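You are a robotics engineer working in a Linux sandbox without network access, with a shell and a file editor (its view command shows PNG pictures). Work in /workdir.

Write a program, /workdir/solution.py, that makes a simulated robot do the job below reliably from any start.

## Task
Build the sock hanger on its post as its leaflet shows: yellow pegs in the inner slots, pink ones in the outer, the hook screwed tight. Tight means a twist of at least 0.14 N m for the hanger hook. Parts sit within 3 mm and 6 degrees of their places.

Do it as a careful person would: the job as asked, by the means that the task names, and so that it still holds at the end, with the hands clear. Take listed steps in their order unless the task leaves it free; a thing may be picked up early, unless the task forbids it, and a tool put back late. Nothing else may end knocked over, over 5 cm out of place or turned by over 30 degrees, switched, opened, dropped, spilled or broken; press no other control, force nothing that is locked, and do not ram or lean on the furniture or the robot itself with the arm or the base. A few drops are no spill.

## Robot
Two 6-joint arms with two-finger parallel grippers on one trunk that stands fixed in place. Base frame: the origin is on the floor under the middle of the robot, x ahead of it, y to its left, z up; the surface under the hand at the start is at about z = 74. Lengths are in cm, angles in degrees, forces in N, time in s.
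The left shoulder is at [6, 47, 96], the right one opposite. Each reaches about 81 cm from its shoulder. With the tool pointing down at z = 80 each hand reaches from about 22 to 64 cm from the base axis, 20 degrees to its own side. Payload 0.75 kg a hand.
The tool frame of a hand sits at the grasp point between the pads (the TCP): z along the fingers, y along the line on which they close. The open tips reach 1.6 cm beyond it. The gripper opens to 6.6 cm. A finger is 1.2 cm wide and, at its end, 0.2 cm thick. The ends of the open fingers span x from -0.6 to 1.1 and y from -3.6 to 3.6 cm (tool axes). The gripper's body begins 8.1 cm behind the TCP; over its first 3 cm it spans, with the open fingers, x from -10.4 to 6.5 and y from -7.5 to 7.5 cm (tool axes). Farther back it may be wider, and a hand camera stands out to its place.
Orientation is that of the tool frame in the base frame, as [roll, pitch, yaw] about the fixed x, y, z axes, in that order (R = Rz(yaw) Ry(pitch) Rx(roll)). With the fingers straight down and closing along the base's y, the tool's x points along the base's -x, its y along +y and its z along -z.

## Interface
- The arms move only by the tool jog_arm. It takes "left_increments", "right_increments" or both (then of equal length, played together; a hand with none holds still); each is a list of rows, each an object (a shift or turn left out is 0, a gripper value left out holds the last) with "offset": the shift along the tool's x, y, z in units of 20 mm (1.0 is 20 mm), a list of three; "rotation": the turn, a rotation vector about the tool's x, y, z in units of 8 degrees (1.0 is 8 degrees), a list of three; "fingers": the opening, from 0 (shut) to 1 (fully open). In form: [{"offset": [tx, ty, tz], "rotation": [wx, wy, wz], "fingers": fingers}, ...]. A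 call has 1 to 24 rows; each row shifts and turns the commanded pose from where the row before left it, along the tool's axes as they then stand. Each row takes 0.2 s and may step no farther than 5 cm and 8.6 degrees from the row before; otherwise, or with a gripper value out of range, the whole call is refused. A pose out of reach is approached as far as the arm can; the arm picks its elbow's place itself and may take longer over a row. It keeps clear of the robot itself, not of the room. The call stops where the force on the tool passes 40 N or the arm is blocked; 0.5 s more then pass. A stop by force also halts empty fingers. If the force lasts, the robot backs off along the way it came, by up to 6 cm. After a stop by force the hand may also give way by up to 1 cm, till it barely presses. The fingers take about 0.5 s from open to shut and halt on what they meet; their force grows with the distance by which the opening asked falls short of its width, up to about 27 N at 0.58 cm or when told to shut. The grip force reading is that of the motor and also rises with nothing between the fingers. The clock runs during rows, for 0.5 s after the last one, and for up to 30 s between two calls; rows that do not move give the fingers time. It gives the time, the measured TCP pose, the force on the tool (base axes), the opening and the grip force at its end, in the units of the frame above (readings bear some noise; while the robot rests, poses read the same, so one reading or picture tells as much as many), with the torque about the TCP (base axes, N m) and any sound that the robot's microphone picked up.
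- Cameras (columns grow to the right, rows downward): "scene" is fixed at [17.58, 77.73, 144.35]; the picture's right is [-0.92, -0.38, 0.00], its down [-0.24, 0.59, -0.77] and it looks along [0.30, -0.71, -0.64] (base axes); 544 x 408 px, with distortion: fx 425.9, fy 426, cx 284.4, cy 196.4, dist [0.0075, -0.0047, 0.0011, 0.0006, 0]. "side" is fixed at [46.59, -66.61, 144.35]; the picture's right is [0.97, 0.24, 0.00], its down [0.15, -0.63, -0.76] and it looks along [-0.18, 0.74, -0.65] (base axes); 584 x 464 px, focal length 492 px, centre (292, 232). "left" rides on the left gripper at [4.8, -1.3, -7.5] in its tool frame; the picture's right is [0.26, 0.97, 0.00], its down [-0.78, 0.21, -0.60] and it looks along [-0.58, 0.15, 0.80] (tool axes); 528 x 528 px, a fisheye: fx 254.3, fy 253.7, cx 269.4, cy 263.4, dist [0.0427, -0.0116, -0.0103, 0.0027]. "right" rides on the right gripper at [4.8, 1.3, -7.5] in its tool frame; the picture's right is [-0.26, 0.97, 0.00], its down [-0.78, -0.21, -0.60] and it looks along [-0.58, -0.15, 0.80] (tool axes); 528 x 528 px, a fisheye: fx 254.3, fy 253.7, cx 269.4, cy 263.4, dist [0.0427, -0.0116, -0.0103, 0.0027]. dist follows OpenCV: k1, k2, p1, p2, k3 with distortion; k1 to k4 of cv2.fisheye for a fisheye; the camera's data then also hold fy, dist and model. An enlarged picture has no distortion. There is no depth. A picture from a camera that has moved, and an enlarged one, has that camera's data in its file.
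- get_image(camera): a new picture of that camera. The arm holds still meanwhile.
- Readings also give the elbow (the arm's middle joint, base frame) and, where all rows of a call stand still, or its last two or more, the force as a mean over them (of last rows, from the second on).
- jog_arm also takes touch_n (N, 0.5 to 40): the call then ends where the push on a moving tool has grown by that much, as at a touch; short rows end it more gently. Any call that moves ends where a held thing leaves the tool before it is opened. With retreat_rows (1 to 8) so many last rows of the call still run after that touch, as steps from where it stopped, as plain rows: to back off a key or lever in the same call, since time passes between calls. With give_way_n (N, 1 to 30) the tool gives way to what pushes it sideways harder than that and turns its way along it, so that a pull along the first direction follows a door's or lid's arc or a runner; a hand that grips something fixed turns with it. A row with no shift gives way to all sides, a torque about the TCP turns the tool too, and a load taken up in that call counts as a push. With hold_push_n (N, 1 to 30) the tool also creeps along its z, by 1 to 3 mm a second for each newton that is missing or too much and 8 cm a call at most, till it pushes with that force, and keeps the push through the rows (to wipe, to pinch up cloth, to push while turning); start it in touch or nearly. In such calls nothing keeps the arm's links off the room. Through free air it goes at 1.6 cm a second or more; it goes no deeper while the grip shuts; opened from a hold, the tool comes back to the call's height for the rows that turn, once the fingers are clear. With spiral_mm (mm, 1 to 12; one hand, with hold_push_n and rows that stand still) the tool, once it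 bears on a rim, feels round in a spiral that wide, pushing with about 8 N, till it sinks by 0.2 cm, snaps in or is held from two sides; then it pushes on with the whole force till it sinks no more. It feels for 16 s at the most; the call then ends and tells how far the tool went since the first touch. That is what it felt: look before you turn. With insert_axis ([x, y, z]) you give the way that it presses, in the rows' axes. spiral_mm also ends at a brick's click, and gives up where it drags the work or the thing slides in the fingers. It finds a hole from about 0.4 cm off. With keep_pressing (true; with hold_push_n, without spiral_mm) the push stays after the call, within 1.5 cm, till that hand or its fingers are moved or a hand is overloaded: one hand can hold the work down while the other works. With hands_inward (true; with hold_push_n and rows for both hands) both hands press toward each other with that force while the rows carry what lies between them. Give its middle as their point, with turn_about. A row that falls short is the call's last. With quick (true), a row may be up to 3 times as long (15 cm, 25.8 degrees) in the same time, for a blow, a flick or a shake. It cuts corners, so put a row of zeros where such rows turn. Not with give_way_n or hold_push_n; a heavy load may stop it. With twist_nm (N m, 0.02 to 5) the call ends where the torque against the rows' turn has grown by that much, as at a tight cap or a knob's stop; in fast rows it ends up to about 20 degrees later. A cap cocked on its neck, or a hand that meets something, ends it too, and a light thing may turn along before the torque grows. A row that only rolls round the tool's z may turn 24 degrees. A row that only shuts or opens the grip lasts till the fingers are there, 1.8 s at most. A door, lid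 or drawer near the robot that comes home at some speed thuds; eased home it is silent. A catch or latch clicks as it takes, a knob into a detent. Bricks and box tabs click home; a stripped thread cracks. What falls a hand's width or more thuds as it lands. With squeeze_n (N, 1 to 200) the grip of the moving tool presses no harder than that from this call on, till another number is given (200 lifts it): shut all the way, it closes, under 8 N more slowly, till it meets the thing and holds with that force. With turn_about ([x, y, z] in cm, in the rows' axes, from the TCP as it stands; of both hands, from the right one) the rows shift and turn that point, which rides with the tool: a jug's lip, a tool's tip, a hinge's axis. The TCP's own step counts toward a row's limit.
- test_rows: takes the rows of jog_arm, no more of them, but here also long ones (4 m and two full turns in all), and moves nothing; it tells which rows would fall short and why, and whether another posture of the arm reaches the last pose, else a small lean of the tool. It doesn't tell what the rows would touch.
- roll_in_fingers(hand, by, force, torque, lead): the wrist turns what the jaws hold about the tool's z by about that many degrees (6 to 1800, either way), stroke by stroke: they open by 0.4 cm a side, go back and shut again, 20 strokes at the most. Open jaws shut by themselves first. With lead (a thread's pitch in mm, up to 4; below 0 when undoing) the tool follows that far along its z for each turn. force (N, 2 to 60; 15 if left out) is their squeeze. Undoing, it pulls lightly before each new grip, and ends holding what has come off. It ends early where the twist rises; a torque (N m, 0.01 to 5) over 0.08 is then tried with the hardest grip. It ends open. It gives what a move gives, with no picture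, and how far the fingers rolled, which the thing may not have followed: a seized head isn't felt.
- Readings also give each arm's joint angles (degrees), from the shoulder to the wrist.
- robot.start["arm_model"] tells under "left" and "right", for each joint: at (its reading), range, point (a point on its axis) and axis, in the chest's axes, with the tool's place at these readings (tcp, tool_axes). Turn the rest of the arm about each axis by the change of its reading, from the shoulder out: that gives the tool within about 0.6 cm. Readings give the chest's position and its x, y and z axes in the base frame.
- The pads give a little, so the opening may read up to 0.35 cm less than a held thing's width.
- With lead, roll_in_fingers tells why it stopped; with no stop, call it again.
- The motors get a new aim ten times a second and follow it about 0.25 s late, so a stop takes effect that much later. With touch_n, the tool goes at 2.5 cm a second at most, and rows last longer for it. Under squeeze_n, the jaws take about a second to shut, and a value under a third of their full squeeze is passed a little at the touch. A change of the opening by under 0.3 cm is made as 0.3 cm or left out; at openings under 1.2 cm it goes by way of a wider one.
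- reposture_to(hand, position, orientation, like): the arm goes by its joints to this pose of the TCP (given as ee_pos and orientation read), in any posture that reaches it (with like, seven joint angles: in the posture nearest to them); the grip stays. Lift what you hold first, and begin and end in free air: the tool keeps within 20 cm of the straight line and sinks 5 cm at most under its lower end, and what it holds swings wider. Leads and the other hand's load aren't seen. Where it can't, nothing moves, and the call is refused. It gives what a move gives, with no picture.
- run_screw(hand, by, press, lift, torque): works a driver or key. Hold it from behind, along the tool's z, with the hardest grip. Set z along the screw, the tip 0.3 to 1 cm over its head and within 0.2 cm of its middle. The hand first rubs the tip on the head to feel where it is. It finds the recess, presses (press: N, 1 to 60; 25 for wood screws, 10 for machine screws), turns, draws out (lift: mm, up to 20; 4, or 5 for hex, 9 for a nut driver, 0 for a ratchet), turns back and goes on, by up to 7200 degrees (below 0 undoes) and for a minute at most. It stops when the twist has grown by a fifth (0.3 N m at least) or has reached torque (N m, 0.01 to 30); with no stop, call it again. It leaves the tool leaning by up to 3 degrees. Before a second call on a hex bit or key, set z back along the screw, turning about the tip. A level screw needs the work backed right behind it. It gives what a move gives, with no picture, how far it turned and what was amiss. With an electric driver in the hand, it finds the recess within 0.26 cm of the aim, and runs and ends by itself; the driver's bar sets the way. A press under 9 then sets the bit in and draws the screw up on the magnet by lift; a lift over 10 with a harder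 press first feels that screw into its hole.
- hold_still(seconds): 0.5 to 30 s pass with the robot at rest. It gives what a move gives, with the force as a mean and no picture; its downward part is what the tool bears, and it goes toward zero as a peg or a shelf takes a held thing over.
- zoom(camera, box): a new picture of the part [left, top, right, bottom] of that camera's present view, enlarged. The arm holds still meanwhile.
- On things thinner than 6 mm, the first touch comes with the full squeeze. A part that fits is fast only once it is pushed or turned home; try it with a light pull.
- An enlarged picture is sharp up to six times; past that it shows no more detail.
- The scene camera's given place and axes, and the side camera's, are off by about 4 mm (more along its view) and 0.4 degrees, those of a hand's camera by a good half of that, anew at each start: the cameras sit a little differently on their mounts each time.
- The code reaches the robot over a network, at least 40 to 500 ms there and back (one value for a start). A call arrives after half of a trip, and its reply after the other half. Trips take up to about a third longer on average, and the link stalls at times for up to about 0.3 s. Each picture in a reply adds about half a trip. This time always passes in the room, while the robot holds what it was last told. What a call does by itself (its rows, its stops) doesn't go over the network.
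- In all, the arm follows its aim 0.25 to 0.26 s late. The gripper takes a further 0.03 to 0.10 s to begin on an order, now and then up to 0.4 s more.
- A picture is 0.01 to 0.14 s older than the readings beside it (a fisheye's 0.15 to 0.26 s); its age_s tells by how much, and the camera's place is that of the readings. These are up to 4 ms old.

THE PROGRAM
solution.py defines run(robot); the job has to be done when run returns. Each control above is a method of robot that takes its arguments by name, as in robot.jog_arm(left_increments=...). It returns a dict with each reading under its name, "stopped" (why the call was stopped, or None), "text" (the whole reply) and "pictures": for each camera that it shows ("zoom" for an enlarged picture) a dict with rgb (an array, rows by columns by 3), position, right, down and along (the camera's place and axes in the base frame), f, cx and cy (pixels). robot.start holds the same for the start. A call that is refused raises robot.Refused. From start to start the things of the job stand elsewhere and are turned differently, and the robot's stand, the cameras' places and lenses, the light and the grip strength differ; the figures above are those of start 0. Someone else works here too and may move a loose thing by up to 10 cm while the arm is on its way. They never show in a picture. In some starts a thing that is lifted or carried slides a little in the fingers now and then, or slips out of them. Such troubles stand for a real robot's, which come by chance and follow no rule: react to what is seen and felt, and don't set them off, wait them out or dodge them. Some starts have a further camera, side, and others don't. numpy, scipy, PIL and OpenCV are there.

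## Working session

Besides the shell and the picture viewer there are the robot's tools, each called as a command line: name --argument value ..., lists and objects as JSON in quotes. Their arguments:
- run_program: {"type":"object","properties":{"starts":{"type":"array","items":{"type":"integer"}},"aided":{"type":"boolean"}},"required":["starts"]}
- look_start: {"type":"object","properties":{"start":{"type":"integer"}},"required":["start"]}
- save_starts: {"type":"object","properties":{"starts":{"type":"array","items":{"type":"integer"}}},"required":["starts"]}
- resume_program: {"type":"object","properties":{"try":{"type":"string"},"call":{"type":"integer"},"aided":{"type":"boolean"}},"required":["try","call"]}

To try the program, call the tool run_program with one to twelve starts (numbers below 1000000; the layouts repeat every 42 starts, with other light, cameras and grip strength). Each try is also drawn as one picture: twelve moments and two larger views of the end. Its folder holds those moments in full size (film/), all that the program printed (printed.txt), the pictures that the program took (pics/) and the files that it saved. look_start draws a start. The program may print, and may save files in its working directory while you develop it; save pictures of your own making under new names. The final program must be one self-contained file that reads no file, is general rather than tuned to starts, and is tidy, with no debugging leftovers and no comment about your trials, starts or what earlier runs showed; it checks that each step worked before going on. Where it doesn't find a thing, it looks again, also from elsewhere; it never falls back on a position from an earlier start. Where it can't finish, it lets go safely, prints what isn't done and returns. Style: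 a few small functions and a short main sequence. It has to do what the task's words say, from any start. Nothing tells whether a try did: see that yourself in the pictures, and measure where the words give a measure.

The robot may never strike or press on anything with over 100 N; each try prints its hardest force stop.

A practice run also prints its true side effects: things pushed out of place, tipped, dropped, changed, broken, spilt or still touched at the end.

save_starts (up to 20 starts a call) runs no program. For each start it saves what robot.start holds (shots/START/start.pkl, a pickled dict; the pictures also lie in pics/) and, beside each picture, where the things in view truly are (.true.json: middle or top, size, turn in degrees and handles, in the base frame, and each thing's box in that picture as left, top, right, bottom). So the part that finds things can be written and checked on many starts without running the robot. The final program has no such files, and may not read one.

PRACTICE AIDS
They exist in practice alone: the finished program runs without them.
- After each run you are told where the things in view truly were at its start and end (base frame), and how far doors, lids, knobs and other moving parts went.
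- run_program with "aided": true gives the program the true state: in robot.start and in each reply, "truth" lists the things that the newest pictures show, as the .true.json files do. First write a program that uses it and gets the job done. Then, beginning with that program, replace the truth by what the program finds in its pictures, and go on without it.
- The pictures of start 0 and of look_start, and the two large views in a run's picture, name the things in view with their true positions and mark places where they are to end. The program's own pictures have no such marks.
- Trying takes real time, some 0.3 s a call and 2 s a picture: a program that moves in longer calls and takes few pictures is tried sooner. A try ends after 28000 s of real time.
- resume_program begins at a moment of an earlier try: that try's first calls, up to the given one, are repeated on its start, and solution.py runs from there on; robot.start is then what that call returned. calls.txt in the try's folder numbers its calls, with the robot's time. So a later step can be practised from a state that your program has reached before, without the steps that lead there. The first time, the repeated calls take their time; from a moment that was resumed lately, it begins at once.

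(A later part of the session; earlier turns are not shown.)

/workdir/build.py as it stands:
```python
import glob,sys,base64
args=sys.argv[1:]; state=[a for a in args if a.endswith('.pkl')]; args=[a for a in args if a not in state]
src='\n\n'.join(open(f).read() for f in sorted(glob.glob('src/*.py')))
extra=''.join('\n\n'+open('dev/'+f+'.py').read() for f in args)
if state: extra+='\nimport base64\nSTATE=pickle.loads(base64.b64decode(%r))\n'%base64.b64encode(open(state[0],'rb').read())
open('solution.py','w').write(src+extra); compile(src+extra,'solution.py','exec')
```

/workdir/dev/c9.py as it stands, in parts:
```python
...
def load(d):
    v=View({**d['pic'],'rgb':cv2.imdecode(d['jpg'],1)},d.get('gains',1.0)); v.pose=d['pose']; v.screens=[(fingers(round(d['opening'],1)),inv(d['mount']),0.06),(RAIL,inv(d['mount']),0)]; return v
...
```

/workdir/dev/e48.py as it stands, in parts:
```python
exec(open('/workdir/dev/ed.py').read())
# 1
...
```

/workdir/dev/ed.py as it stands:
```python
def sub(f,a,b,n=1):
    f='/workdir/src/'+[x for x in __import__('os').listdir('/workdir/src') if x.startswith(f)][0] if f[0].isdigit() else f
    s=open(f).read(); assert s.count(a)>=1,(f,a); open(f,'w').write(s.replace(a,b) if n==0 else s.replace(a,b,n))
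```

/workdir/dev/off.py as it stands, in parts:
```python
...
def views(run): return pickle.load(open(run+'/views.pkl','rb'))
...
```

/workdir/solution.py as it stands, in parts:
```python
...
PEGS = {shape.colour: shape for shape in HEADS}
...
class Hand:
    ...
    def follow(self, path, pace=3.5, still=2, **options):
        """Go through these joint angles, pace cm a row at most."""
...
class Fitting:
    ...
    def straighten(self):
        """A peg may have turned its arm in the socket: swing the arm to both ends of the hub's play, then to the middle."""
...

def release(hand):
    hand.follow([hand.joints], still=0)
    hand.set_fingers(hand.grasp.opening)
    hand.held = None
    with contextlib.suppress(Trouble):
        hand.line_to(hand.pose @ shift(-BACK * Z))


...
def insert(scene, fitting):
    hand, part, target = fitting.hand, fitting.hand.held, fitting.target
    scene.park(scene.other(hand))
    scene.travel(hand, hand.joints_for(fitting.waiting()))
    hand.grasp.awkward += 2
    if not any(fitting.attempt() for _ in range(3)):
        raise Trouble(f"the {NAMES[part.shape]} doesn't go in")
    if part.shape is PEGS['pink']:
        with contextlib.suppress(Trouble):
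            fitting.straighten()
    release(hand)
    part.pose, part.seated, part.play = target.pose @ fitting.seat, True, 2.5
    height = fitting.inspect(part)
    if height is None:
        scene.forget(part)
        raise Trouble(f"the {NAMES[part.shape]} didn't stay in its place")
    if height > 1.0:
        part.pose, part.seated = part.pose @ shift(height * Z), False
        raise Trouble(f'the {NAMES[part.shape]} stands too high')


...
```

```bash
cd /workdir; cat dev/st.py; python dev/st.py 'runs/048*' | cut -c1-900; ls runs/048_start308 | head -30
```

```text
# compact story of runs
import re,sys,glob
for r in sys.argv[1:]:
  for f in sorted(glob.glob(r+'/log.txt'),key=lambda f:int(re.search(r'start(\d+)',f)[1])):
    out=[]; last=None
    for l in open(f):
        m=re.match(r'\s*([\d.]+) STEP (\w+) (.*)',l)
        if not m:
            if re.match(r'\w*(Error|Refused)',l): out.append('!!'+l.strip()[:80])
            continue
        t,k,rest=m.groups(); t=int(float(t))
        if 'TROUBLE' in rest:
            msg='[%d %s:%s]'%(t,k,rest[8:].replace('the ','')[:34])
            if rest==last and k=='choose': continue
            out.append(msg); last=rest
        elif k=='choose': cur=rest.split()[0].replace("PEGS['",'')[0].upper(); last=None
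        elif k=='pick_up': out.append(' '+cur)
        elif k=='hand_over': out.append('>')
        elif k=='enter': out.append('+' if 'True' in rest else '-')
        elif k=='inspect': v=rest.split()[0]; out.append('(None)' if v=='None' else '(%.1f)'%float(v) if abs(float(v))>0.35 else '')
        elif k=='stroke': out.append('T' if 'True' in rest else 's')
        elif k=='put_down': out.append('v')
        elif k=='FLIPPED': out.append('F')
        elif k=='missing': out.append(rest.strip('[]'))
    print(f.split('/')[1],''.join(out),'t=%d'%t)
048_start210  A+ A+ A>>+ A+ H+(0.4)ssssssT Y+ Y+ Y+ Y>+ P+ P+ P+ P>+ t=1444
048_start219  Hv A+ A+ A+ A+ H[704 insert:place for hook isn't to be seen]+(0.5)ssssssT Y+ Y+ Y+ Y>+ P-+ P+ P+ P>+ t=1834
048_start306  H>>v A+ A>+ A>+ A>>+ H+(0.4)ssssssT Y+ Y+ Y+ Y>>>+ P+ P+ P+ P>+ t=1721
048_start308  H>v A+ A+ A>>+ A+ H+(0.4)ssssssT Y+ Y+ Y+ Y>+ P+ P+ P+ P>+ t=1405
048_start309  Hv A+ A>--+ A+ A>+ H+(0.4)sssssssT Y+(-0.4) Y+(-0.9) Y+ Y>+ P+ P+ P+(-0.5) P>[1432 hand_over:left hand was stopped: stopped in ] P>>+ t=1601
048_start310  H>v A+ A+ A>+ A>>>+ H+(0.4)ssssssT Y+ Y+ Y+ Y>+ P+ P+ P+ P>+ t=1551
048_start311  Hv A>>+ A+ A>-+ A+ H+(0.4)sssssssT Y+ Y+ Y+ Y>>>+ P+ P+ P+ P>+ t=1514
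048_start312  H>v A+ A+F[433 pick_up:arm lies otherwise than was though] A>+ A>>+ H+(0.4)ssssssT Y+ Y+ Y+ Y>+ P+ P+ P+ P>+ t=1563
048_start313  Hv A+ A+ A>+[445 pick_up:there is no room to take arm this ] A>+ H+(0.5)sssssssT Y+ Y+ Y+ Y>+ P+ P+ P+ P>+ t=1365
048_start314  Hv A+ A+ A>>>>>+ A>+ H+ssssssT Y+ Y+(-0.4) Y+ Y>+ P+ P+ P+(-0.4) P>+ t=1596
048_start315  Hv A+ A+ A>+F[531 pick_up:arm lies otherwise than was though] A>+ H+ssssssT Y+ Y+ Y+ Y>+ P+ P+ P+ P>+ t=1465
048_start316  Hv A+ A>+ A>>-+ A+ H[673 insert:place for hook isn't to be seen][687 insert:place for hook isn't to be seen]>+(0.4)sssssssT Y+ Y+ Y+ Y>+ P+ P+ P+ P>+ t=1530
calls.txt
film
film.png
log.txt
pics
printed.txt
solution.py
state_137.pkl
state_179.pkl
state_224.pkl
state_303.pkl
state_344.pkl
state_470.pkl
state_511.pkl
state_551.pkl
state_591.pkl
state_644.pkl
state_698.pkl
state_762.pkl
state_811.pkl
state_887.pkl
state_97.pkl
views.pkl
```

```bash
cd /workdir; cat dev/seg.sh; bash dev/seg.sh runs/048_start309 1415 1445 XXX 260 | tail -30; echo; bash dev/seg.sh runs/048_start316 655 700 " [lr] [0-9]+ +(q|\{)" 200 | tail -50
```

```text
#!/bin/bash
# usage: seg.sh RUN t0 t1 [exclude] [width]
awk -v a=$2 -v b=$3 '$1+0>=a && $1+0<=b' $1/log.txt | grep -vE "${4:-XXXX}" | sed -e 's/ \+/ /g' -e 's/\[ /[/g' -e 's/ \]/]/g' -e 's/ lag \[[^]]*\]//' | cut -c1-${5:-170}
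1415.9 l 1 q [-31. 30. 99. -84. 68. 144.] p [37.59 6.51 94.18] err [-0.05 -0.18 -0.05] F [-2.3, 0.6, 1.4] [0.18, -0.04, -0.1] w 0.88 
1416.8 r 1 q [64. 23. 85. -23. 30. 6.] p [35.76 4.45 97.88] err [0.01 -0.15 0.33] F [0.5, 0.6, -5.1] [0.2, 0.14, 0.15] w 1.27 
1418.2 r 1 q [64. 23. 85. -23. 30. 6.] p [35.83 4.5 97.97] err [0.08 -0.11 0.42] F [1.4, 2.5, 1.5] [-0.1, 0.04, -0.05] w 2.99 
1420.5 r 8 q [65. 14. 91. -25. 33. 8.] p [33.59 1.7 102.05] err [0.16 -0.16 0.57] F [1.9, 5.3, -0.1] [0.12, 0.0, 0.06] w 2.99 
1424.4 r 16 q [20. -19. 101. 1. 95. 0.] p [31.12 -37.74 110.64] err [-0.43 -0.04 0.03] F [1.6, 1.5, 1.4] [-0.02, -0.1, -0.05] w 2.99 
1424.4 LOOK 307 left call 816
1424.4 locate PEGS['pink'] n 27 m 0.65 s 0.67 mid [37.53 5.57 93.78] moved [0.07 0.18 0.13] [-0.3 -0.2 -0.4] 
1424.4 STEP hand_over None cpu 2.6
1424.4 STEP choose PEGS['pink'] [37.5 5.5 93.8] | l tip[0.6 -0. -2.5] z[1. 0. -0.] x[-0. -0. -1.] w1.0 > r tip[0. -0.4 0.2] z[0. -0.7 -0.7] x[0. 0.7 -0.7] w2.2 > l tip[0.4 0. -2.4] z[1. 0. -0.] x[-0. 0. -1.] w1.0 > r tip[-0.4 0. -4.3] z[-1. 0. -0.] x[-0. 0. 1.
1432.2 l 9 q [-27. 27. 87. -40. 84. 153.] p [37.96 16.85 93.22] err [0. 0. 0.] F [0.5, -1.1, -2.4] [-0.05, -0.06, 0.1] w 0.0 stopped in row 9 (left hand): the held thing left the tool; the commanded pose is now the measured one
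1432.2 TEXT ['left_mean force: [0.69, -0.32, -1.3]', 'right_mean force: [1.94, 0.74, 0.1]', "left joints allow a turn about the tool's z of: [20.0, -320.0]", 'heard: thud', 'stopped in row 9 (left hand): the held thing left the tool; the commanded pose is now 
1432.2 STEP hand_over TROUBLE the left hand was stopped: stopped in row 9 (left hand): the held thing left the tool; the commanded pose is now the measured one
1434.3 l 1 q [-27. 27. 87. -40. 84. 153.] p [37.97 16.84 93.24] err [0.01 -0.01 0.02] F [-1.4, 0.2, -0.6] [-0.04, -0.03, -0.03] w 0.99 
1438.8 l 19 q [-43. 24. 73. 0. 83. 1.] p [40.98 14.65 97.83] err [0.08 -0.24 0.34] F [3.3, -3.0, -0.1] [0.02, 0.1, -0.01] w 0.99 
1438.8 LOOK 308 left call 821
1438.8 LOOK 309 left call 822
1438.8 IDENT 309 PEGS['pink'] m 0.76 s 1.00 [33.21 7.09 75.65] tilt 86 OK true (array([0.41, 0.29, -0.15]), 86) cpu 1.8
1438.8 STEP survey None cpu 2.8
1438.8 STEP recover None cpu 2.8
1438.8 STEP choose PEGS['pink'] [33.2 7.1 75.9] | l tip[0.4 -0.1 -3.8] z[0.9 -0.2 0.5] x[-0.5 -0.3 0.8] w2.2 > r tip[0. -0. -2.4] z[0. 1. -0.] x[0. -0. -1.] w1.5 > l tip[0. 0.3 -0.1] z[0. 0.4 -0.9] x[0. -0.9 -0.4] w2.2 | cost 4.1 seat [49.7 6.2 83.2] entry [-0
1444.8 l 1 q [-43. 24. 73. 0. 83. 1.] p [40.95 14.63 97.96] err [0.05 -0.26 0.48] F [1.4, -0.7, -1.2] [-0.04, 0.03, 0.01] w 3.8 

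 664.8 LOOK 147 right call 372
 664.8 locate HOOK n 15 m 0.78 s 0.95 mid [49.29 11.05 95.13] moved [0.06 0.07 0.06] [-0.2 0.1 -0.5] 
 664.8 LOOK 148 right call 373
 664.8 locate HUB n 27 m 0.00 s 0.00 mid [51.01 11.2 84.62] moved [0. 0. 0.] [0. -0. 0.] REJECTED
 669.0 LOOK 149 right call 376
 669.0 locate HOOK n 15 m 0.77 s 0.94 mid [49.67 12.39 93.04] moved [0.05 0.07 0.05] [-0.1 0. -0.3] 
 669.0 LOOK 150 right call 377
 669.0 locate HUB n 27 m 0.71 s 0.07 mid [52.57 12.73 86.44] moved [1.55 1.53 1.82] [-0.2 -0.1 1.3] REJECTED
 669.0 FIT past [-0.56] h 1.05 rot [13.9 0.4 0.1] F [-2.6, -5.1, -0.5] goal [51.01 11.2 85.52] [0. 0. -0.]
 673.4 STEP insert TROUBLE the place for the hook isn't to be seen
 673.4 LOOK 151 right call 381
 673.4 locate HOOK n 15 m 0.75 s 0.95 mid [49.1 11.06 94.51] moved [0.05 0.09 -0.] [-0.1 0. 0.] 
 673.4 STEP recover None cpu 0.5
 673.4 STEP choose HOOK [49. 11. 94.5] | r tip[-0.6 -0. 9.4] z[-0.9 -0. -0.5] x[0.5 0. -0.9] w0.8 | cost 0.1 seat [51. 11.2 90.6] entry [-0. -1. -0.] cpu 2.1
 679.4 LOOK 152 right call 383
 679.4 locate HOOK n 15 m 0.77 s 0.95 mid [51.03 9.2 94.77] moved [0.03 0.06 0.] [-0.2 -0.3 1.] 
 679.4 LOOK 153 right call 384
 679.4 locate HUB n 15 m 0.69 s 0.06 mid [50.97 11.2 84.6] moved [-0.05 -0. -0.02] [0. 0.1 -0.] REJECTED
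 683.5 LOOK 154 right call 387
 683.5 locate HOOK n 15 m 0.76 s 0.95 mid [52.05 9.98 93.12] moved [0.03 0.08 -0.01] [-0.1 -0.1 0.2] 
 683.5 LOOK 155 right call 388
 683.5 locate HUB n 15 m 0.71 s 0.06 mid [50.88 11.17 84.64] moved [-0.14 -0.03 0.02] [-0.1 0.1 -0.1] REJECTED
 683.5 FIT past [-0.4] h 1.19 rot [-14. 0.8 0.4] F [1.3, 0.3, 1.6] goal [51.01 11.2 85.52] [0. 0. -0.]
 687.5 STEP insert TROUBLE the place for the hook isn't to be seen
 687.5 LOOK 156 right call 392
 687.5 locate HOOK n 15 m 0.77 s 0.95 mid [50.92 9.18 94.36] moved [0.07 0.04 0.03] [-0.1 0. 0.2] 
 687.5 STEP recover None cpu 0.5
 687.5 STEP choose HOOK [50.9 9.1 94.3] | r tip[-0.6 0. 9.4] z[-0.9 -0. -0.5] x[0.5 -0. -0.9] w0.8 > l tip[0. 0.4 1.5] z[0. 0.9 -0.5] x[0. 0.5 0.9] w2.7 | cost 0.0 seat [51. 11.2 90.6] entry [-0. -1. 
 696.4 LOOK 157 right call 395
 696.4 locate HOOK n 15 m 0.79 s 0.95 mid [40.22 -8.75 92.3] moved [0.03 0.1 -0.06] [-0.2 0.3 0.1] 
```

```bash
cd /workdir; grep "STEP choose\|STEP hand_over\|STEP pick_up" runs/048_start314/log.txt | sed -n 5,22p | cut -c1-330
```

```text
 290.3 STEP pick_up None cpu 3.9
 290.3 STEP choose ARM [44.  10.7 79.7] | l tip[ 2.6 -0.   0.4] z[ 0.5  0.  -0.9] x[-0.9 -0.  -0.5] w2.2 | cost 0.2 seat [51.2 -4.9 84. ] entry [-1.  1.  0.] cpu 0.4
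 320.3 STEP choose ARM [35.2 20.2 76.3] | l tip[2.6 0.  0.3] z[-0.3  0.  -1. ] x[ 1.   0.  -0.3] w2.2 | cost 2.5 seat [40.   6.6 84. ] entry [ 1. -1.  0.] cpu 2.1
 345.0 STEP pick_up None cpu 3.6
 345.0 STEP choose ARM [36.9 19.7 79.5] | l tip[ 2.6 -0.   0.2] z[-0.3  0.  -1. ] x[ 1.  -0.  -0.3] w2.2 | cost 2.5 seat [40.   6.6 84. ] entry [1. 1. 0.] cpu 0.3
 377.9 STEP choose ARM [61.5 26.8 76. ] | l tip[10.8  0.6  0.5] z[0.5 0.9 0. ] x[ 0.9 -0.5  0. ] w1.0 > r tip[2.6 0.  0.4] z[ 0.5  0.  -0.9] x[-0.9  0.  -0.5] w2.2 | cost 0.1 seat [51.4  6.6 84. ] entry [-1.  1.  0.] cpu 1.3
 401.8 STEP pick_up None cpu 2.4
 401.8 STEP choose ARM [60.6 27.  79.5] | l tip[11.1  0.5  0.5] z[0.5 0.9 0. ] x[ 0.9 -0.5  0. ] w1.0 > r tip[2.6 0.  0.4] z[ 0.5  0.  -0.9] x[-0.9  0.  -0.5] w2.2 | cost 0.0 seat [51.4  6.6 84. ] entry [-1.  1.  0.] cpu 0.2
 435.7 STEP hand_over None cpu 4.8
 435.7 STEP choose ARM [34.8 21.5 92.2] | r tip[2.4 0.  0.2] z[ 0.5 -0.  -0.9] x[-0.9  0.  -0.5] w2.2 > l tip[5.8 0.  0.9] z[0.7 0.  0.7] x[-0.7  0.   0.7] w2.2 > r tip[2.6 0.  0.4] z[ 0.5  0.  -0.9] x[-0.9  0.  -0.5] w2.2 | cost 0.1 seat [51.4  6.6 84. ] entry [-1. -1.  0.] cpu 1.7
 480.9 STEP hand_over None cpu 10.9
 480.9 STEP choose ARM [42.4  1.2 92.3] | l tip[5.8 0.  1.1] z[ 0.7 -0.   0.7] x[-0.7 -0.   0.7] w2.2 > r tip[2.6 0.  0.4] z[ 0.5  0.  -0.9] x[-0.9  0.  -0.5] w2.2 | cost 0.1 seat [51.4  6.6 84. ] entry [-1. -1.  0.] cpu 0.2
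 521.3 STEP hand_over None cpu 8.5
 521.3 STEP choose ARM [42.6  0.7 92.9] | r tip[2.4 0.  0.2] z[ 0.5  0.  -0.9] x[-0.9  0.  -0.5] w2.2 > l tip[10.5  0.   1.4] z[0. 0. 1.] x[1. 0. 0.] w2.2 > r tip[2.6 0.  0.4] z[ 0.5  0.  -0.9] x[-0.9  0.  -0.5] w2.2 | cost 0.1 seat [51.4  6.6 84. ] entry [-1.  1.  0.] cpu 2.2
 572.8 STEP hand_over None cpu 9.0
 572.8 STEP choose ARM [34.8 -9.4 98.6] | l tip[10.7 -0.   1.4] z[ 0. -0.  1.] x[ 1.  0. -0.] w2.2 > r tip[2.6 0.  0.4] z[ 0.5  0.  -0.9] x[-0.9  0.  -0.5] w2.2 | cost 0.1 seat [51.4  6.6 84. ] entry [-1.  1.  0.] cpu 0.3
 601.7 STEP hand_over None cpu 6.6
 601.7 STEP choose ARM [34.2 -8.9 98.8] | r tip[2.6 0.  0.5] z[ 0.5  0.  -0.9] x[-0.9  0.  -0.5] w2.2 | cost 0.1 seat [51.4  6.6 84. ] entry [-1. -1.  0.] cpu 0.2
```

```bash
cd /workdir; for s in 314 308 309 316; do echo == $s; grep -E "YAW|STEP (straighten|inspect)" runs/048_start$s/log.txt | tail -12 | cut -c1-120; done; cat runs/048_start314/printed.txt | tail -5 | cut -c1-600
```

```text
== 314
1575.5 YAW True -1.0 true -1.0 hub 0.0
1575.5 YAW True -1.0 true -1.0 hub 0.0
1579.4 YAW True -2.2 true -2.0 hub -1.0
1579.4 YAW True -2.2 true -2.0 hub -1.0
1583.2 YAW True 1.7 true 2.0 hub 2.0
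1585.5 YAW True 2.3 true 3.0 hub 2.0
1585.5 YAW True 2.7 true 3.0 hub 2.0
1589.2 YAW True 0.9 true 1.0 hub 0.0
1591.4 YAW True 0.2 true 0.0 hub -1.0
1591.4 STEP straighten None cpu 5.6
1596.5 YAW True -1.5 true -1.0 hub -2.0
1596.5 STEP inspect 0.08494604289690955 cpu 1.8
== 308
1386.2 YAW True -1.5 true -1.0 hub -1.0
1388.1 YAW True -1.6 true -2.0 hub -2.0
1390.1 YAW True -2.5 true -3.0 hub -3.0
1390.1 YAW True -2.5 true -3.0 hub -3.0
1393.5 YAW True 0.4 true 1.0 hub 1.0
1395.5 YAW True 2.7 true 3.0 hub 2.0
1395.5 YAW True 2.8 true 3.0 hub 2.0
1398.6 YAW True 1.5 true 2.0 hub 1.0
1400.9 YAW True -0.1 true 0.0 hub -1.0
1400.9 STEP straighten None cpu 6.6
1405.4 YAW True -0.6 true 0.0 hub -1.0
1405.4 STEP inspect 0.05067562381196122 cpu 1.6
== 309
1577.6 YAW True 3.7 true 4.0 hub 2.0
1582.0 YAW True -0.4 true -1.0 hub -2.0
1584.5 YAW True -2.4 true -2.0 hub -3.0
1584.5 YAW True -2.5 true -2.0 hub -3.0
1588.5 YAW True 1.4 true 1.0 hub 1.0
1590.7 YAW True 2.2 true 2.0 hub 2.0
1590.7 YAW True 2.3 true 2.0 hub 2.0
1594.2 YAW True 1.3 true 1.0 hub 1.0
1596.5 YAW True -0.2 true 0.0 hub 0.0
1596.5 STEP straighten None cpu 7.0
1601.9 YAW True -0.4 true 0.0 hub 0.0
1601.9 STEP inspect -0.09770217094618427 cpu 1.5
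== 316
1507.9 YAW True -0.1 true 0.0 hub 1.0
1512.4 YAW True -1.0 true -1.0 hub 0.0
1515.3 YAW True -2.1 true -2.0 hub -1.0
1515.3 YAW True -2.2 true -2.0 hub -1.0
1515.3 YAW True -2.2 true -2.0 hub -1.0
1520.1 YAW True 2.5 true 2.0 hub 3.0
1520.1 YAW True 2.2 true 2.0 hub 3.0
1523.2 YAW True 0.9 true 1.0 hub 1.0
1525.2 YAW True -0.0 true 0.0 hub 0.0
1525.2 STEP straighten None cpu 4.0
1530.0 YAW True -1.6 true -1.0 hub -1.0
1530.0 STEP inspect -0.004128960081084543 cpu 1.5
4144 cpu 365 real 2670
```

View /workdir/runs/048_start314/film.png

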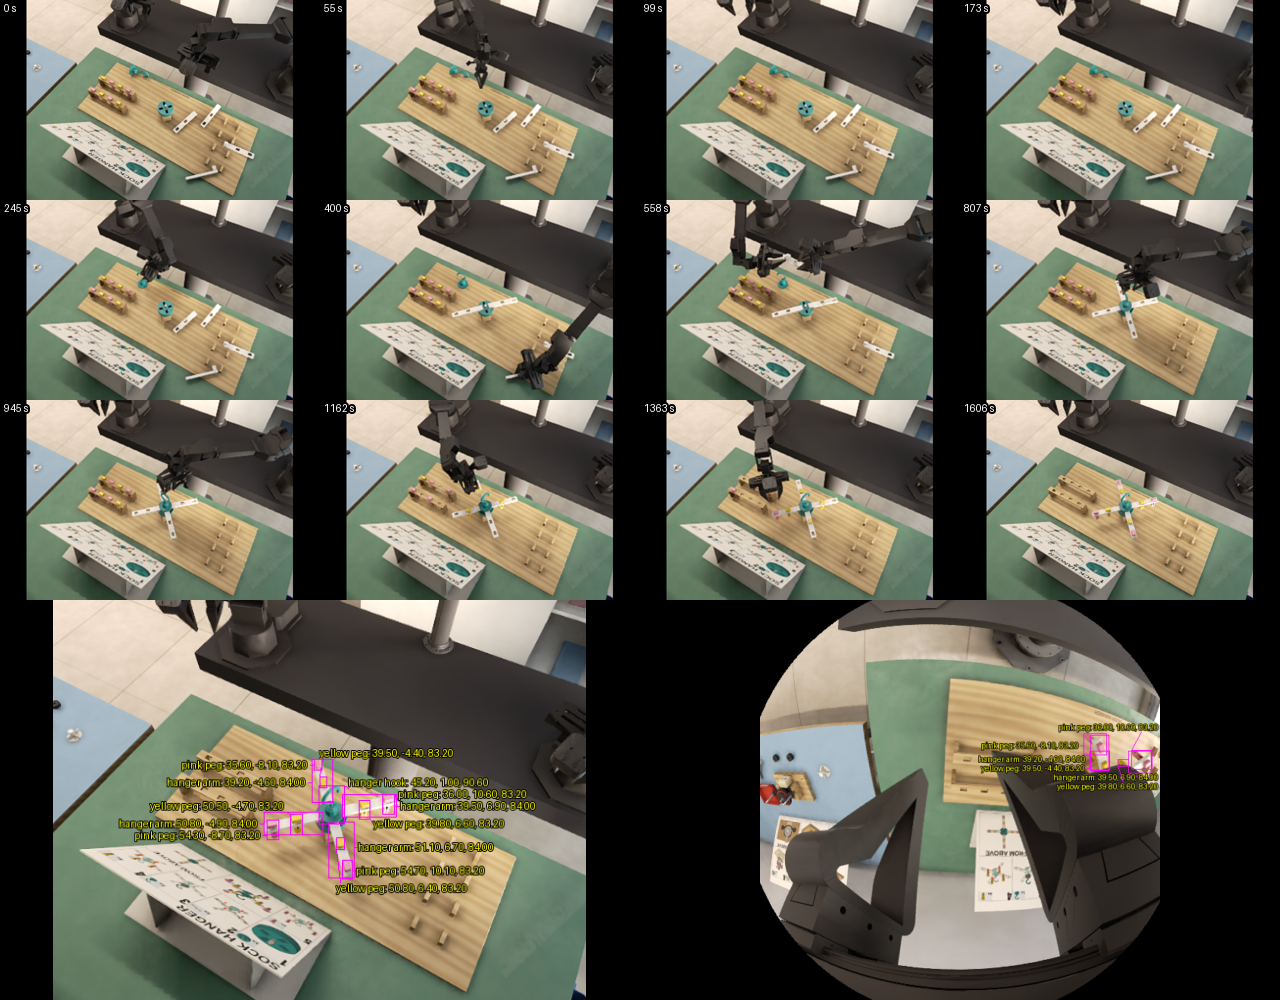

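```bash
cd /workdir; cat > dev/c19.py <<'EOF'
import pickle,glob,sys,re
import numpy as np
np.set_printoptions(precision=2,suppress=True,linewidth=200)
for r in sorted(glob.glob(sys.argv[1])):
    D=pickle.load(open(r+'/views.pkl','rb')); T=D[-1]['truth']
    if len(sys.argv)>2: print([ (t['name'],t['centre'],t['yaw']) for t in T]); break
EOF
python dev/c19.py 'runs/048_start314' 1; ls runs/048_start314/film; for s in 314 316; do t=$(grep "STEP straighten" runs/048_start$s/log.txt | tail -1 | awk '{print $1}'); bash dev/seg.sh runs/048_start$s $(echo "$t-3"|bc) $(echo "$t+6"|bc) "locate|LOOK" 200; grep "STEP choose" runs/048_start$s/log.txt | tail -1 | cut -c1-200; done
```

```text
[('hanger arm', [51.1, 6.7, 84.0], 44.0), ('hanger arm', [50.8, -4.9, 84.0], -46.0), ('hanger arm', [39.2, -4.6, 84.0], -137.0), ('hanger arm', [39.5, 6.9, 84.0], 134.0), ('yellow peg', [39.5, -4.4, 83.2], 44.0), ('yellow peg', [50.5, -4.7, 83.2], -46.0), ('yellow peg', [50.8, 6.4, 83.2], 44.0), ('yellow peg', [39.8, 6.6, 83.2], -46.0), ('pink peg', [54.3, -8.7, 83.2], -46.0), ('pink peg', [35.6, -8.1, 83.2], -137.0), ('pink peg', [54.7, 10.1, 83.2], -136.0), ('pink peg', [36.0, 10.6, 83.2], -46.0), ('hanger hook', [45.2, 1.0, 90.6], -19.0), ('hanger hub', [45.2, 1.0, 83.4], -47.0), ('sock hanger board', [45.7, 1.0, 77.8], -90.0), ('sock hanger leaflet', [74.8, -8.6, 87.3], -90.0)]
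00_0s.png
01_55s.png
02_99s.png
03_173s.png
04_245s.png
05_400s.png
06_558s.png
07_807s.png
08_945s.png
09_1162s.png
10_1363s.png
11_1606s.png
1548.0 STEP choose PEGS['pink'] [34.   0.7 92.2] | l tip[ 0.  -0.4 -2.8] z[ 0.  -0.9 -0.5] x[-0.  -0.5  0.9] w1.5 | cost 4.1 seat [55.2  9.9 83.2] entry [0. 1. 0.] cpu 0.7
1489.0 STEP choose PEGS['pink'] [39.7 10.9 92.5] | l tip[-0.   0.6 -2.8] z[-0.   0.8 -0.6] x[0.  0.6 0.8] w1.5 | cost 4.1 seat [60.5 20.5 83.3] entry [-0. -1. -0.] cpu 0.7bash: bc: command not found
bash: bc: command not found
bash: bc: command not found
bash: bc: command not found
```

```bash
cd /workdir; bash dev/seg.sh runs/048_start314 1588 1597 "locate|LOOK" 220; echo;  bash dev/seg.sh runs/048_start316 1522 1531 "locate|LOOK" 220; cat > dev/c19.py <<'EOF'
import pickle,glob,sys,re
import numpy as np
np.set_printoptions(precision=2,suppress=True,linewidth=200)
# change of the arm's yaw between the end of straighten and the look after release
out=[]
for r in sorted(glob.glob(sys.argv[1])):
    L=open(r+'/log.txt').read().split('\n'); last=None; ch=None
    for i,l in enumerate(L):
        if 'STEP choose' in l: ch=l
        if ' YAW ' in l: last=l
        if 'STEP straighten' in l:
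            nx=next((m for m in L[i:] if ' YAW ' in m),None)
            if nx is None: continue
            a,b=[x.split() for x in (last,nx)]
            try: out.append((float(a[3]),float(b[3]),float(a[5]),float(b[5]),float(a[7]),float(b[7])))
            except: continue
            if abs(out[-1][1])>0.9: print(r[5:],l[:7],out[-1],ch.split('|')[1])
o=np.array(out); print(len(o)); print('before',np.percentile(abs(o[:,0]),[50,80,90,100]),'after',np.percentile(abs(o[:,1]),[50,80,90,100]),'arm-hub true',np.percentile(abs(o[:,3]-o[:,5]),[50,80,90,100]))
EOF
python dev/c19.py 'runs/04[78]_*'
```

```text
1589.2 l 5 q [-34. 33. 100. -139. 14. -34.] p [53.96 10.98 86.83] err [0.17 -0.07 0.23] F [-3.4, 2.6, 1.2] [0.07, 0.07, 0.08] w 1.38 
1589.2 YAW True 0.9 true 1.0 hub 0.0
1591.4 l 3 q [-33. 33. 99. -134. 14. -38.] p [54.11 10.88 86.82] err [0.17 -0.04 0.22] F [-3.0, 1.7, 1.4] [0.05, 0.03, 0.09] w 1.38 
1591.4 YAW True 0.2 true 0.0 hub -1.0
1591.4 STEP straighten None cpu 5.6
1593.4 l 1 q [-33. 33. 99. -133. 15. -39.] p [54.23 10.76 87.03] err [0.12 -0.12 0.21] F [-3.6, 1.7, 2.2] [0.12, -0.01, 0.04] w 1.38 
1594.5 l 1 q [-33. 33. 99. -133. 15. -39.] p [54.3 10.73 87.09] err [0.19 -0.15 0.26] F [-3.7, 2.8, 1.7] [0.11, 0.01, 0.03] w 3.07 
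1596.5 l 7 q [-32. 24. 109. -132. 17. -39.] p [51.43 13.7 89.77] err [0.09 -0.09 0.06] F [4.9, -3.1, -2.1] [0.08, 0.0, 0.04] w 3.07 
1596.5 YAW True -1.5 true -1.0 hub -2.0
1596.5 STEP inspect 0.08494604289690955 cpu 1.8
1596.5 STEP insert None cpu 12.3
1596.5 STEP truth [('pink peg', [54.7, 10.1, 83.2], 0)]
1596.5 CHECKPOINT 906 pink peg

1523.2 l 4 q [-19. 32. 97. -87. 20. -77.] p [59.46 21.44 87.68] err [0.15 -0.19 0.28] F [-3.4, 1.7, 1.0] [0.03, -0.05, 0.12] w 1.4 
1523.2 YAW True 0.9 true 1.0 hub 1.0
1525.2 l 3 q [-19. 32. 96. -86. 21. -78.] p [59.62 21.31 87.66] err [0.16 -0.19 0.27] F [-3.7, 0.9, 0.9] [0.02, -0.04, 0.08] w 1.4 
1525.2 YAW True -0.0 true 0.0 hub 0.0
1525.2 STEP straighten None cpu 4.0
1526.9 l 1 q [-19. 32. 95. -86. 22. -78.] p [59.75 21.13 87.85] err [0.12 -0.18 0.19] F [-3.4, 0.5, 0.8] [0.05, -0.02, 0.08] w 1.4 
1527.9 l 1 q [-19. 32. 95. -87. 22. -77.] p [59.83 21.12 87.96] err [0.21 -0.19 0.29] F [-2.8, 0.2, 1.4] [0.07, 0.0, -0.01] w 3.1 
1530.0 l 7 q [-16. 24. 104. -85. 24. -77.] p [57.06 23.79 91.03] err [0.05 -0.24 0.14] F [3.8, -1.4, -1.2] [0.09, -0.03, 0.0] w 3.1 
1530.0 YAW True -1.6 true -1.0 hub -1.0
1530.0 STEP inspect -0.004128960081084543 cpu 1.5
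1530.0 STEP insert None cpu 11.0
1530.0 STEP truth [('pink peg', [59.8, 20.2, 83.2], 0)]
1530.0 CHECKPOINT 917 pink peg
048_start210 1329.5  (0.0, -1.1, 1.0, -1.0, -1.0, -2.0)  r tip[0.  0.1 0.6] z[-0.  -0.6 -0.8] x[ 0.   0.8 -0.6] w2.2 
048_start312 1302.4  (0.3, 1.1, 0.0, 1.0, 0.0, 1.0)  r tip[ 0.  -0.1  0.6] z[-0.  -0.5 -0.9] x[ 0.   0.9 -0.5] w2.2 
048_start314 1591.4  (0.2, -1.5, 0.0, -1.0, -1.0, -2.0)  l tip[ 0.  -0.4 -2.8] z[ 0.  -0.9 -0.5] x[-0.  -0.5  0.9] w1.5 
048_start315 1220.0  (0.4, 1.1, 0.0, 1.0, 1.0, 1.0)  r tip[-0.  -0.2  0.7] z[ 0.  -0.5 -0.9] x[ 0.   0.9 -0.5] w2.2 
048_start316 1525.2  (-0.0, -1.6, 0.0, -1.0, 0.0, -1.0)  l tip[-0.   0.6 -2.8] z[-0.   0.8 -0.6] x[0.  0.6 0.8] w1.5 
90
before [0.3 0.4 0.5 0.7] after [0.35 0.6  0.8  1.6 ] arm-hub true [0. 1. 1. 2.]
```

```bash
cd /workdir; cat > dev/e49.py <<'EOF'
exec(open('/workdir/dev/ed.py').read())
sub('85','''def release(hand):
    hand.follow([hand.joints], still=0)
''','''def release(hand, ease=True):
    """Open the fingers and draw back. ease: first take off the push that the arm may have on the part."""
    if ease:
        hand.follow([hand.joints], still=0)
''')
sub('85','''    if part.shape is PEGS['pink']:
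        with contextlib.suppress(Trouble):
            fitting.straighten()
    release(hand)
''','''    outer = part.shape is PEGS['pink']
    if outer:
        with contextlib.suppress(Trouble):
            fitting.straighten()
    release(hand, ease=not outer)
''')
EOF
python dev/e49.py; python build.py; awk 'length>120{print FILENAME": "FNR": "length}' src/*.py | wc -l; awk 'length>120{print FILENAME":"FNR": "$0}' src/*.py | sed 's/src\///' ; python -m pyflakes solution.py 2>&1 | head; python - <<'EOF'
import ast,re,collections
s=open('/workdir/solution.py').read(); t=ast.parse(s)
words=collections.Counter(re.findall(r'\w+',s))
for n in ast.walk(t):
    name=getattr(n,'name',None) if isinstance(n,(ast.FunctionDef,ast.ClassDef)) else n.id if isinstance(n,ast.Name) and isinstance(n.ctx,ast.Store) else n.attr if isinstance(n,ast.Attribute) and isinstance(n.ctx,ast.Store) else None
    if name and words[name]<2: print('unused',name,n.lineno)
print(sorted(((n.end_lineno-n.lineno+1,n.name) for n in ast.walk(t) if isinstance(n,ast.FunctionDef)),reverse=True)[:14])
EOF
```

```text
25
30_vision.py:85:         keep = view.inside(view.project(apply(pose, points))) & (norm(np.cross(tangents, unit(eye - points)), axis=1) > 0.2)
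30_vision.py:157:             pose = nudge(pose, shape.middle, 1.3 * np.linalg.solve(info + stiffness, weighted @ miss + stiffness @ back))
30_vision.py:199:         points = (points[:, None] + np.linspace(0, 1, 9)[:, None, None, None] * (points - points[:, None])).reshape(-1, 3)
70_finding.py:45:     return points, pixels, (view.inside(pixels) & (local[..., 2] > 1) & (sample(view.hidden, pixels) == 0)).astype(float)
70_finding.py:82:     starts = sorted((match_outlines(view, shape, inv(view.pose) @ poses, reach) for poses in groups), key=lambda s: -s[0])
70_finding.py:180:     shape, guess, slack, axes, pivot = part.shape, inv(view.pose) @ part.pose, (0.5, part.play), np.eye(3), part.shape.middle
70_finding.py:185:         turns = np.vstack([np.linspace(-48, 48, 25)[:, None] * axis for axis in (axes[:, 1], axes[:, 2], part.pose[2, :3])])
70_finding.py:203:             f for f in far if f.match > max(found.match + 0.08, least) and f.share > 0.15 and f.evidence > found.evidence])
75_survey.py:33:         heights = [scene.board[2, 3] + floor - apply(turns[0], shown.extent - shown.middle)[:, 2].min() for turns in groups]
75_survey.py:70:     return [shape for shape, count in NEEDED.items() for _ in range(count - sum(part.shape is shape for part in scene.parts))]
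75_survey.py:85:         spots = (bars if shape is ARM else blobs)(view, shape, scene.board[2, 3] + BOARD_TOP + 1.2, AREA + scene.board[:2, 3:])
78_fitting.py:13: MATES = {ARM: Mate(2.0, 2.0, 1.0, (13, 9), [([2.1, 0, -2] + way * [0.8, 0.5, 0], way) for way in box((-1, 1), (-1, 1), [0])]),
78_fitting.py:42:         return self.goal @ shift(self.corner + aside * self.toward + (self.mate.depth + height) * Z) @ tilt @ shift(-self.corner)
78_fitting.py:81:             if not all(map(hand.reaches, (self.tool(1, -0.35, 0.7), self.tool(1, 0, -1), self.tool(0, 0, -self.mate.carry)))):
78_fitting.py:133:         """A peg may have turned its arm in the socket: swing the arm to both ends of the hub's play, then to the middle."""
80_planning.py:40:             yield Grasp(pose, lean, width, width + spare, risk + tight + deep - depth, awkward + (lean / 60) ** 2, slack)
80_planning.py:52:         for x, (skew, half, width) in itertools.product((2.1, 4, 10.5, 14.3), ((22, 0.9, 2.3), (45, 0.9, 2.3), (68, 0.5, 1.4))):
80_planning.py:107:     joints = hand.joints_for(np.array([[pose @ tools @ shift(-back * Z) for pose, back, *_ in way.stations] for way in ways]))
80_planning.py:109:     costs = strain(joints).max(1) + np.where(swing > 170, NEVER, 5 * soft(swing, 50, 150)) + [[way.cost] for way in ways]
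80_planning.py:168:     relays = [(hand, grasp) for hand in scene.hands for grasp in grasps(shape) if grasp.risk < 0.5 and grasp.lean % 45 == 0]
80_planning.py:170:     least = {hand: min((cost for cost, way in ends.values() if way.hand is hand), default=NEVER) for hand in scene.hands}
85_skills.py:92:     """The tool's pose, turned like this but for its heading, with the held part on a free spot; None if there is none."""
85_skills.py:98:     costs = sum(strain(hand.joints_for(shift(height * Z) @ tools @ shift(-back * Z))) for height, back in ((3, 0), (0, BACK)))
85_skills.py:103:                  and clearance(gripper(tools[k], hand.grasp.opening) + gripper(tools[k] @ shift(-BACK * Z), hand.grasp.opening),
90_job.py:17:         places = [(arm, shift([SLOTS[shape.colour], 0, ARM_TOP]) @ turn(yaw * Z), 4 * (gap(arm.pose, scene.hub.pose)[1] > 45))
python3.13: No module named pyflakes
[(40, 'plan'), (36, 'locate'), (30, 'match_outlines'), (30, '__init__'), (28, 'take'), (27, 'stroke'), (23, 'fit'), (22, 'look_around'), (22, 'identify'), (22, 'hub_sightings'), (22, 'easiest'), (21, 'meeting'), (20, 'insert'), (20, 'calibrate')]
```

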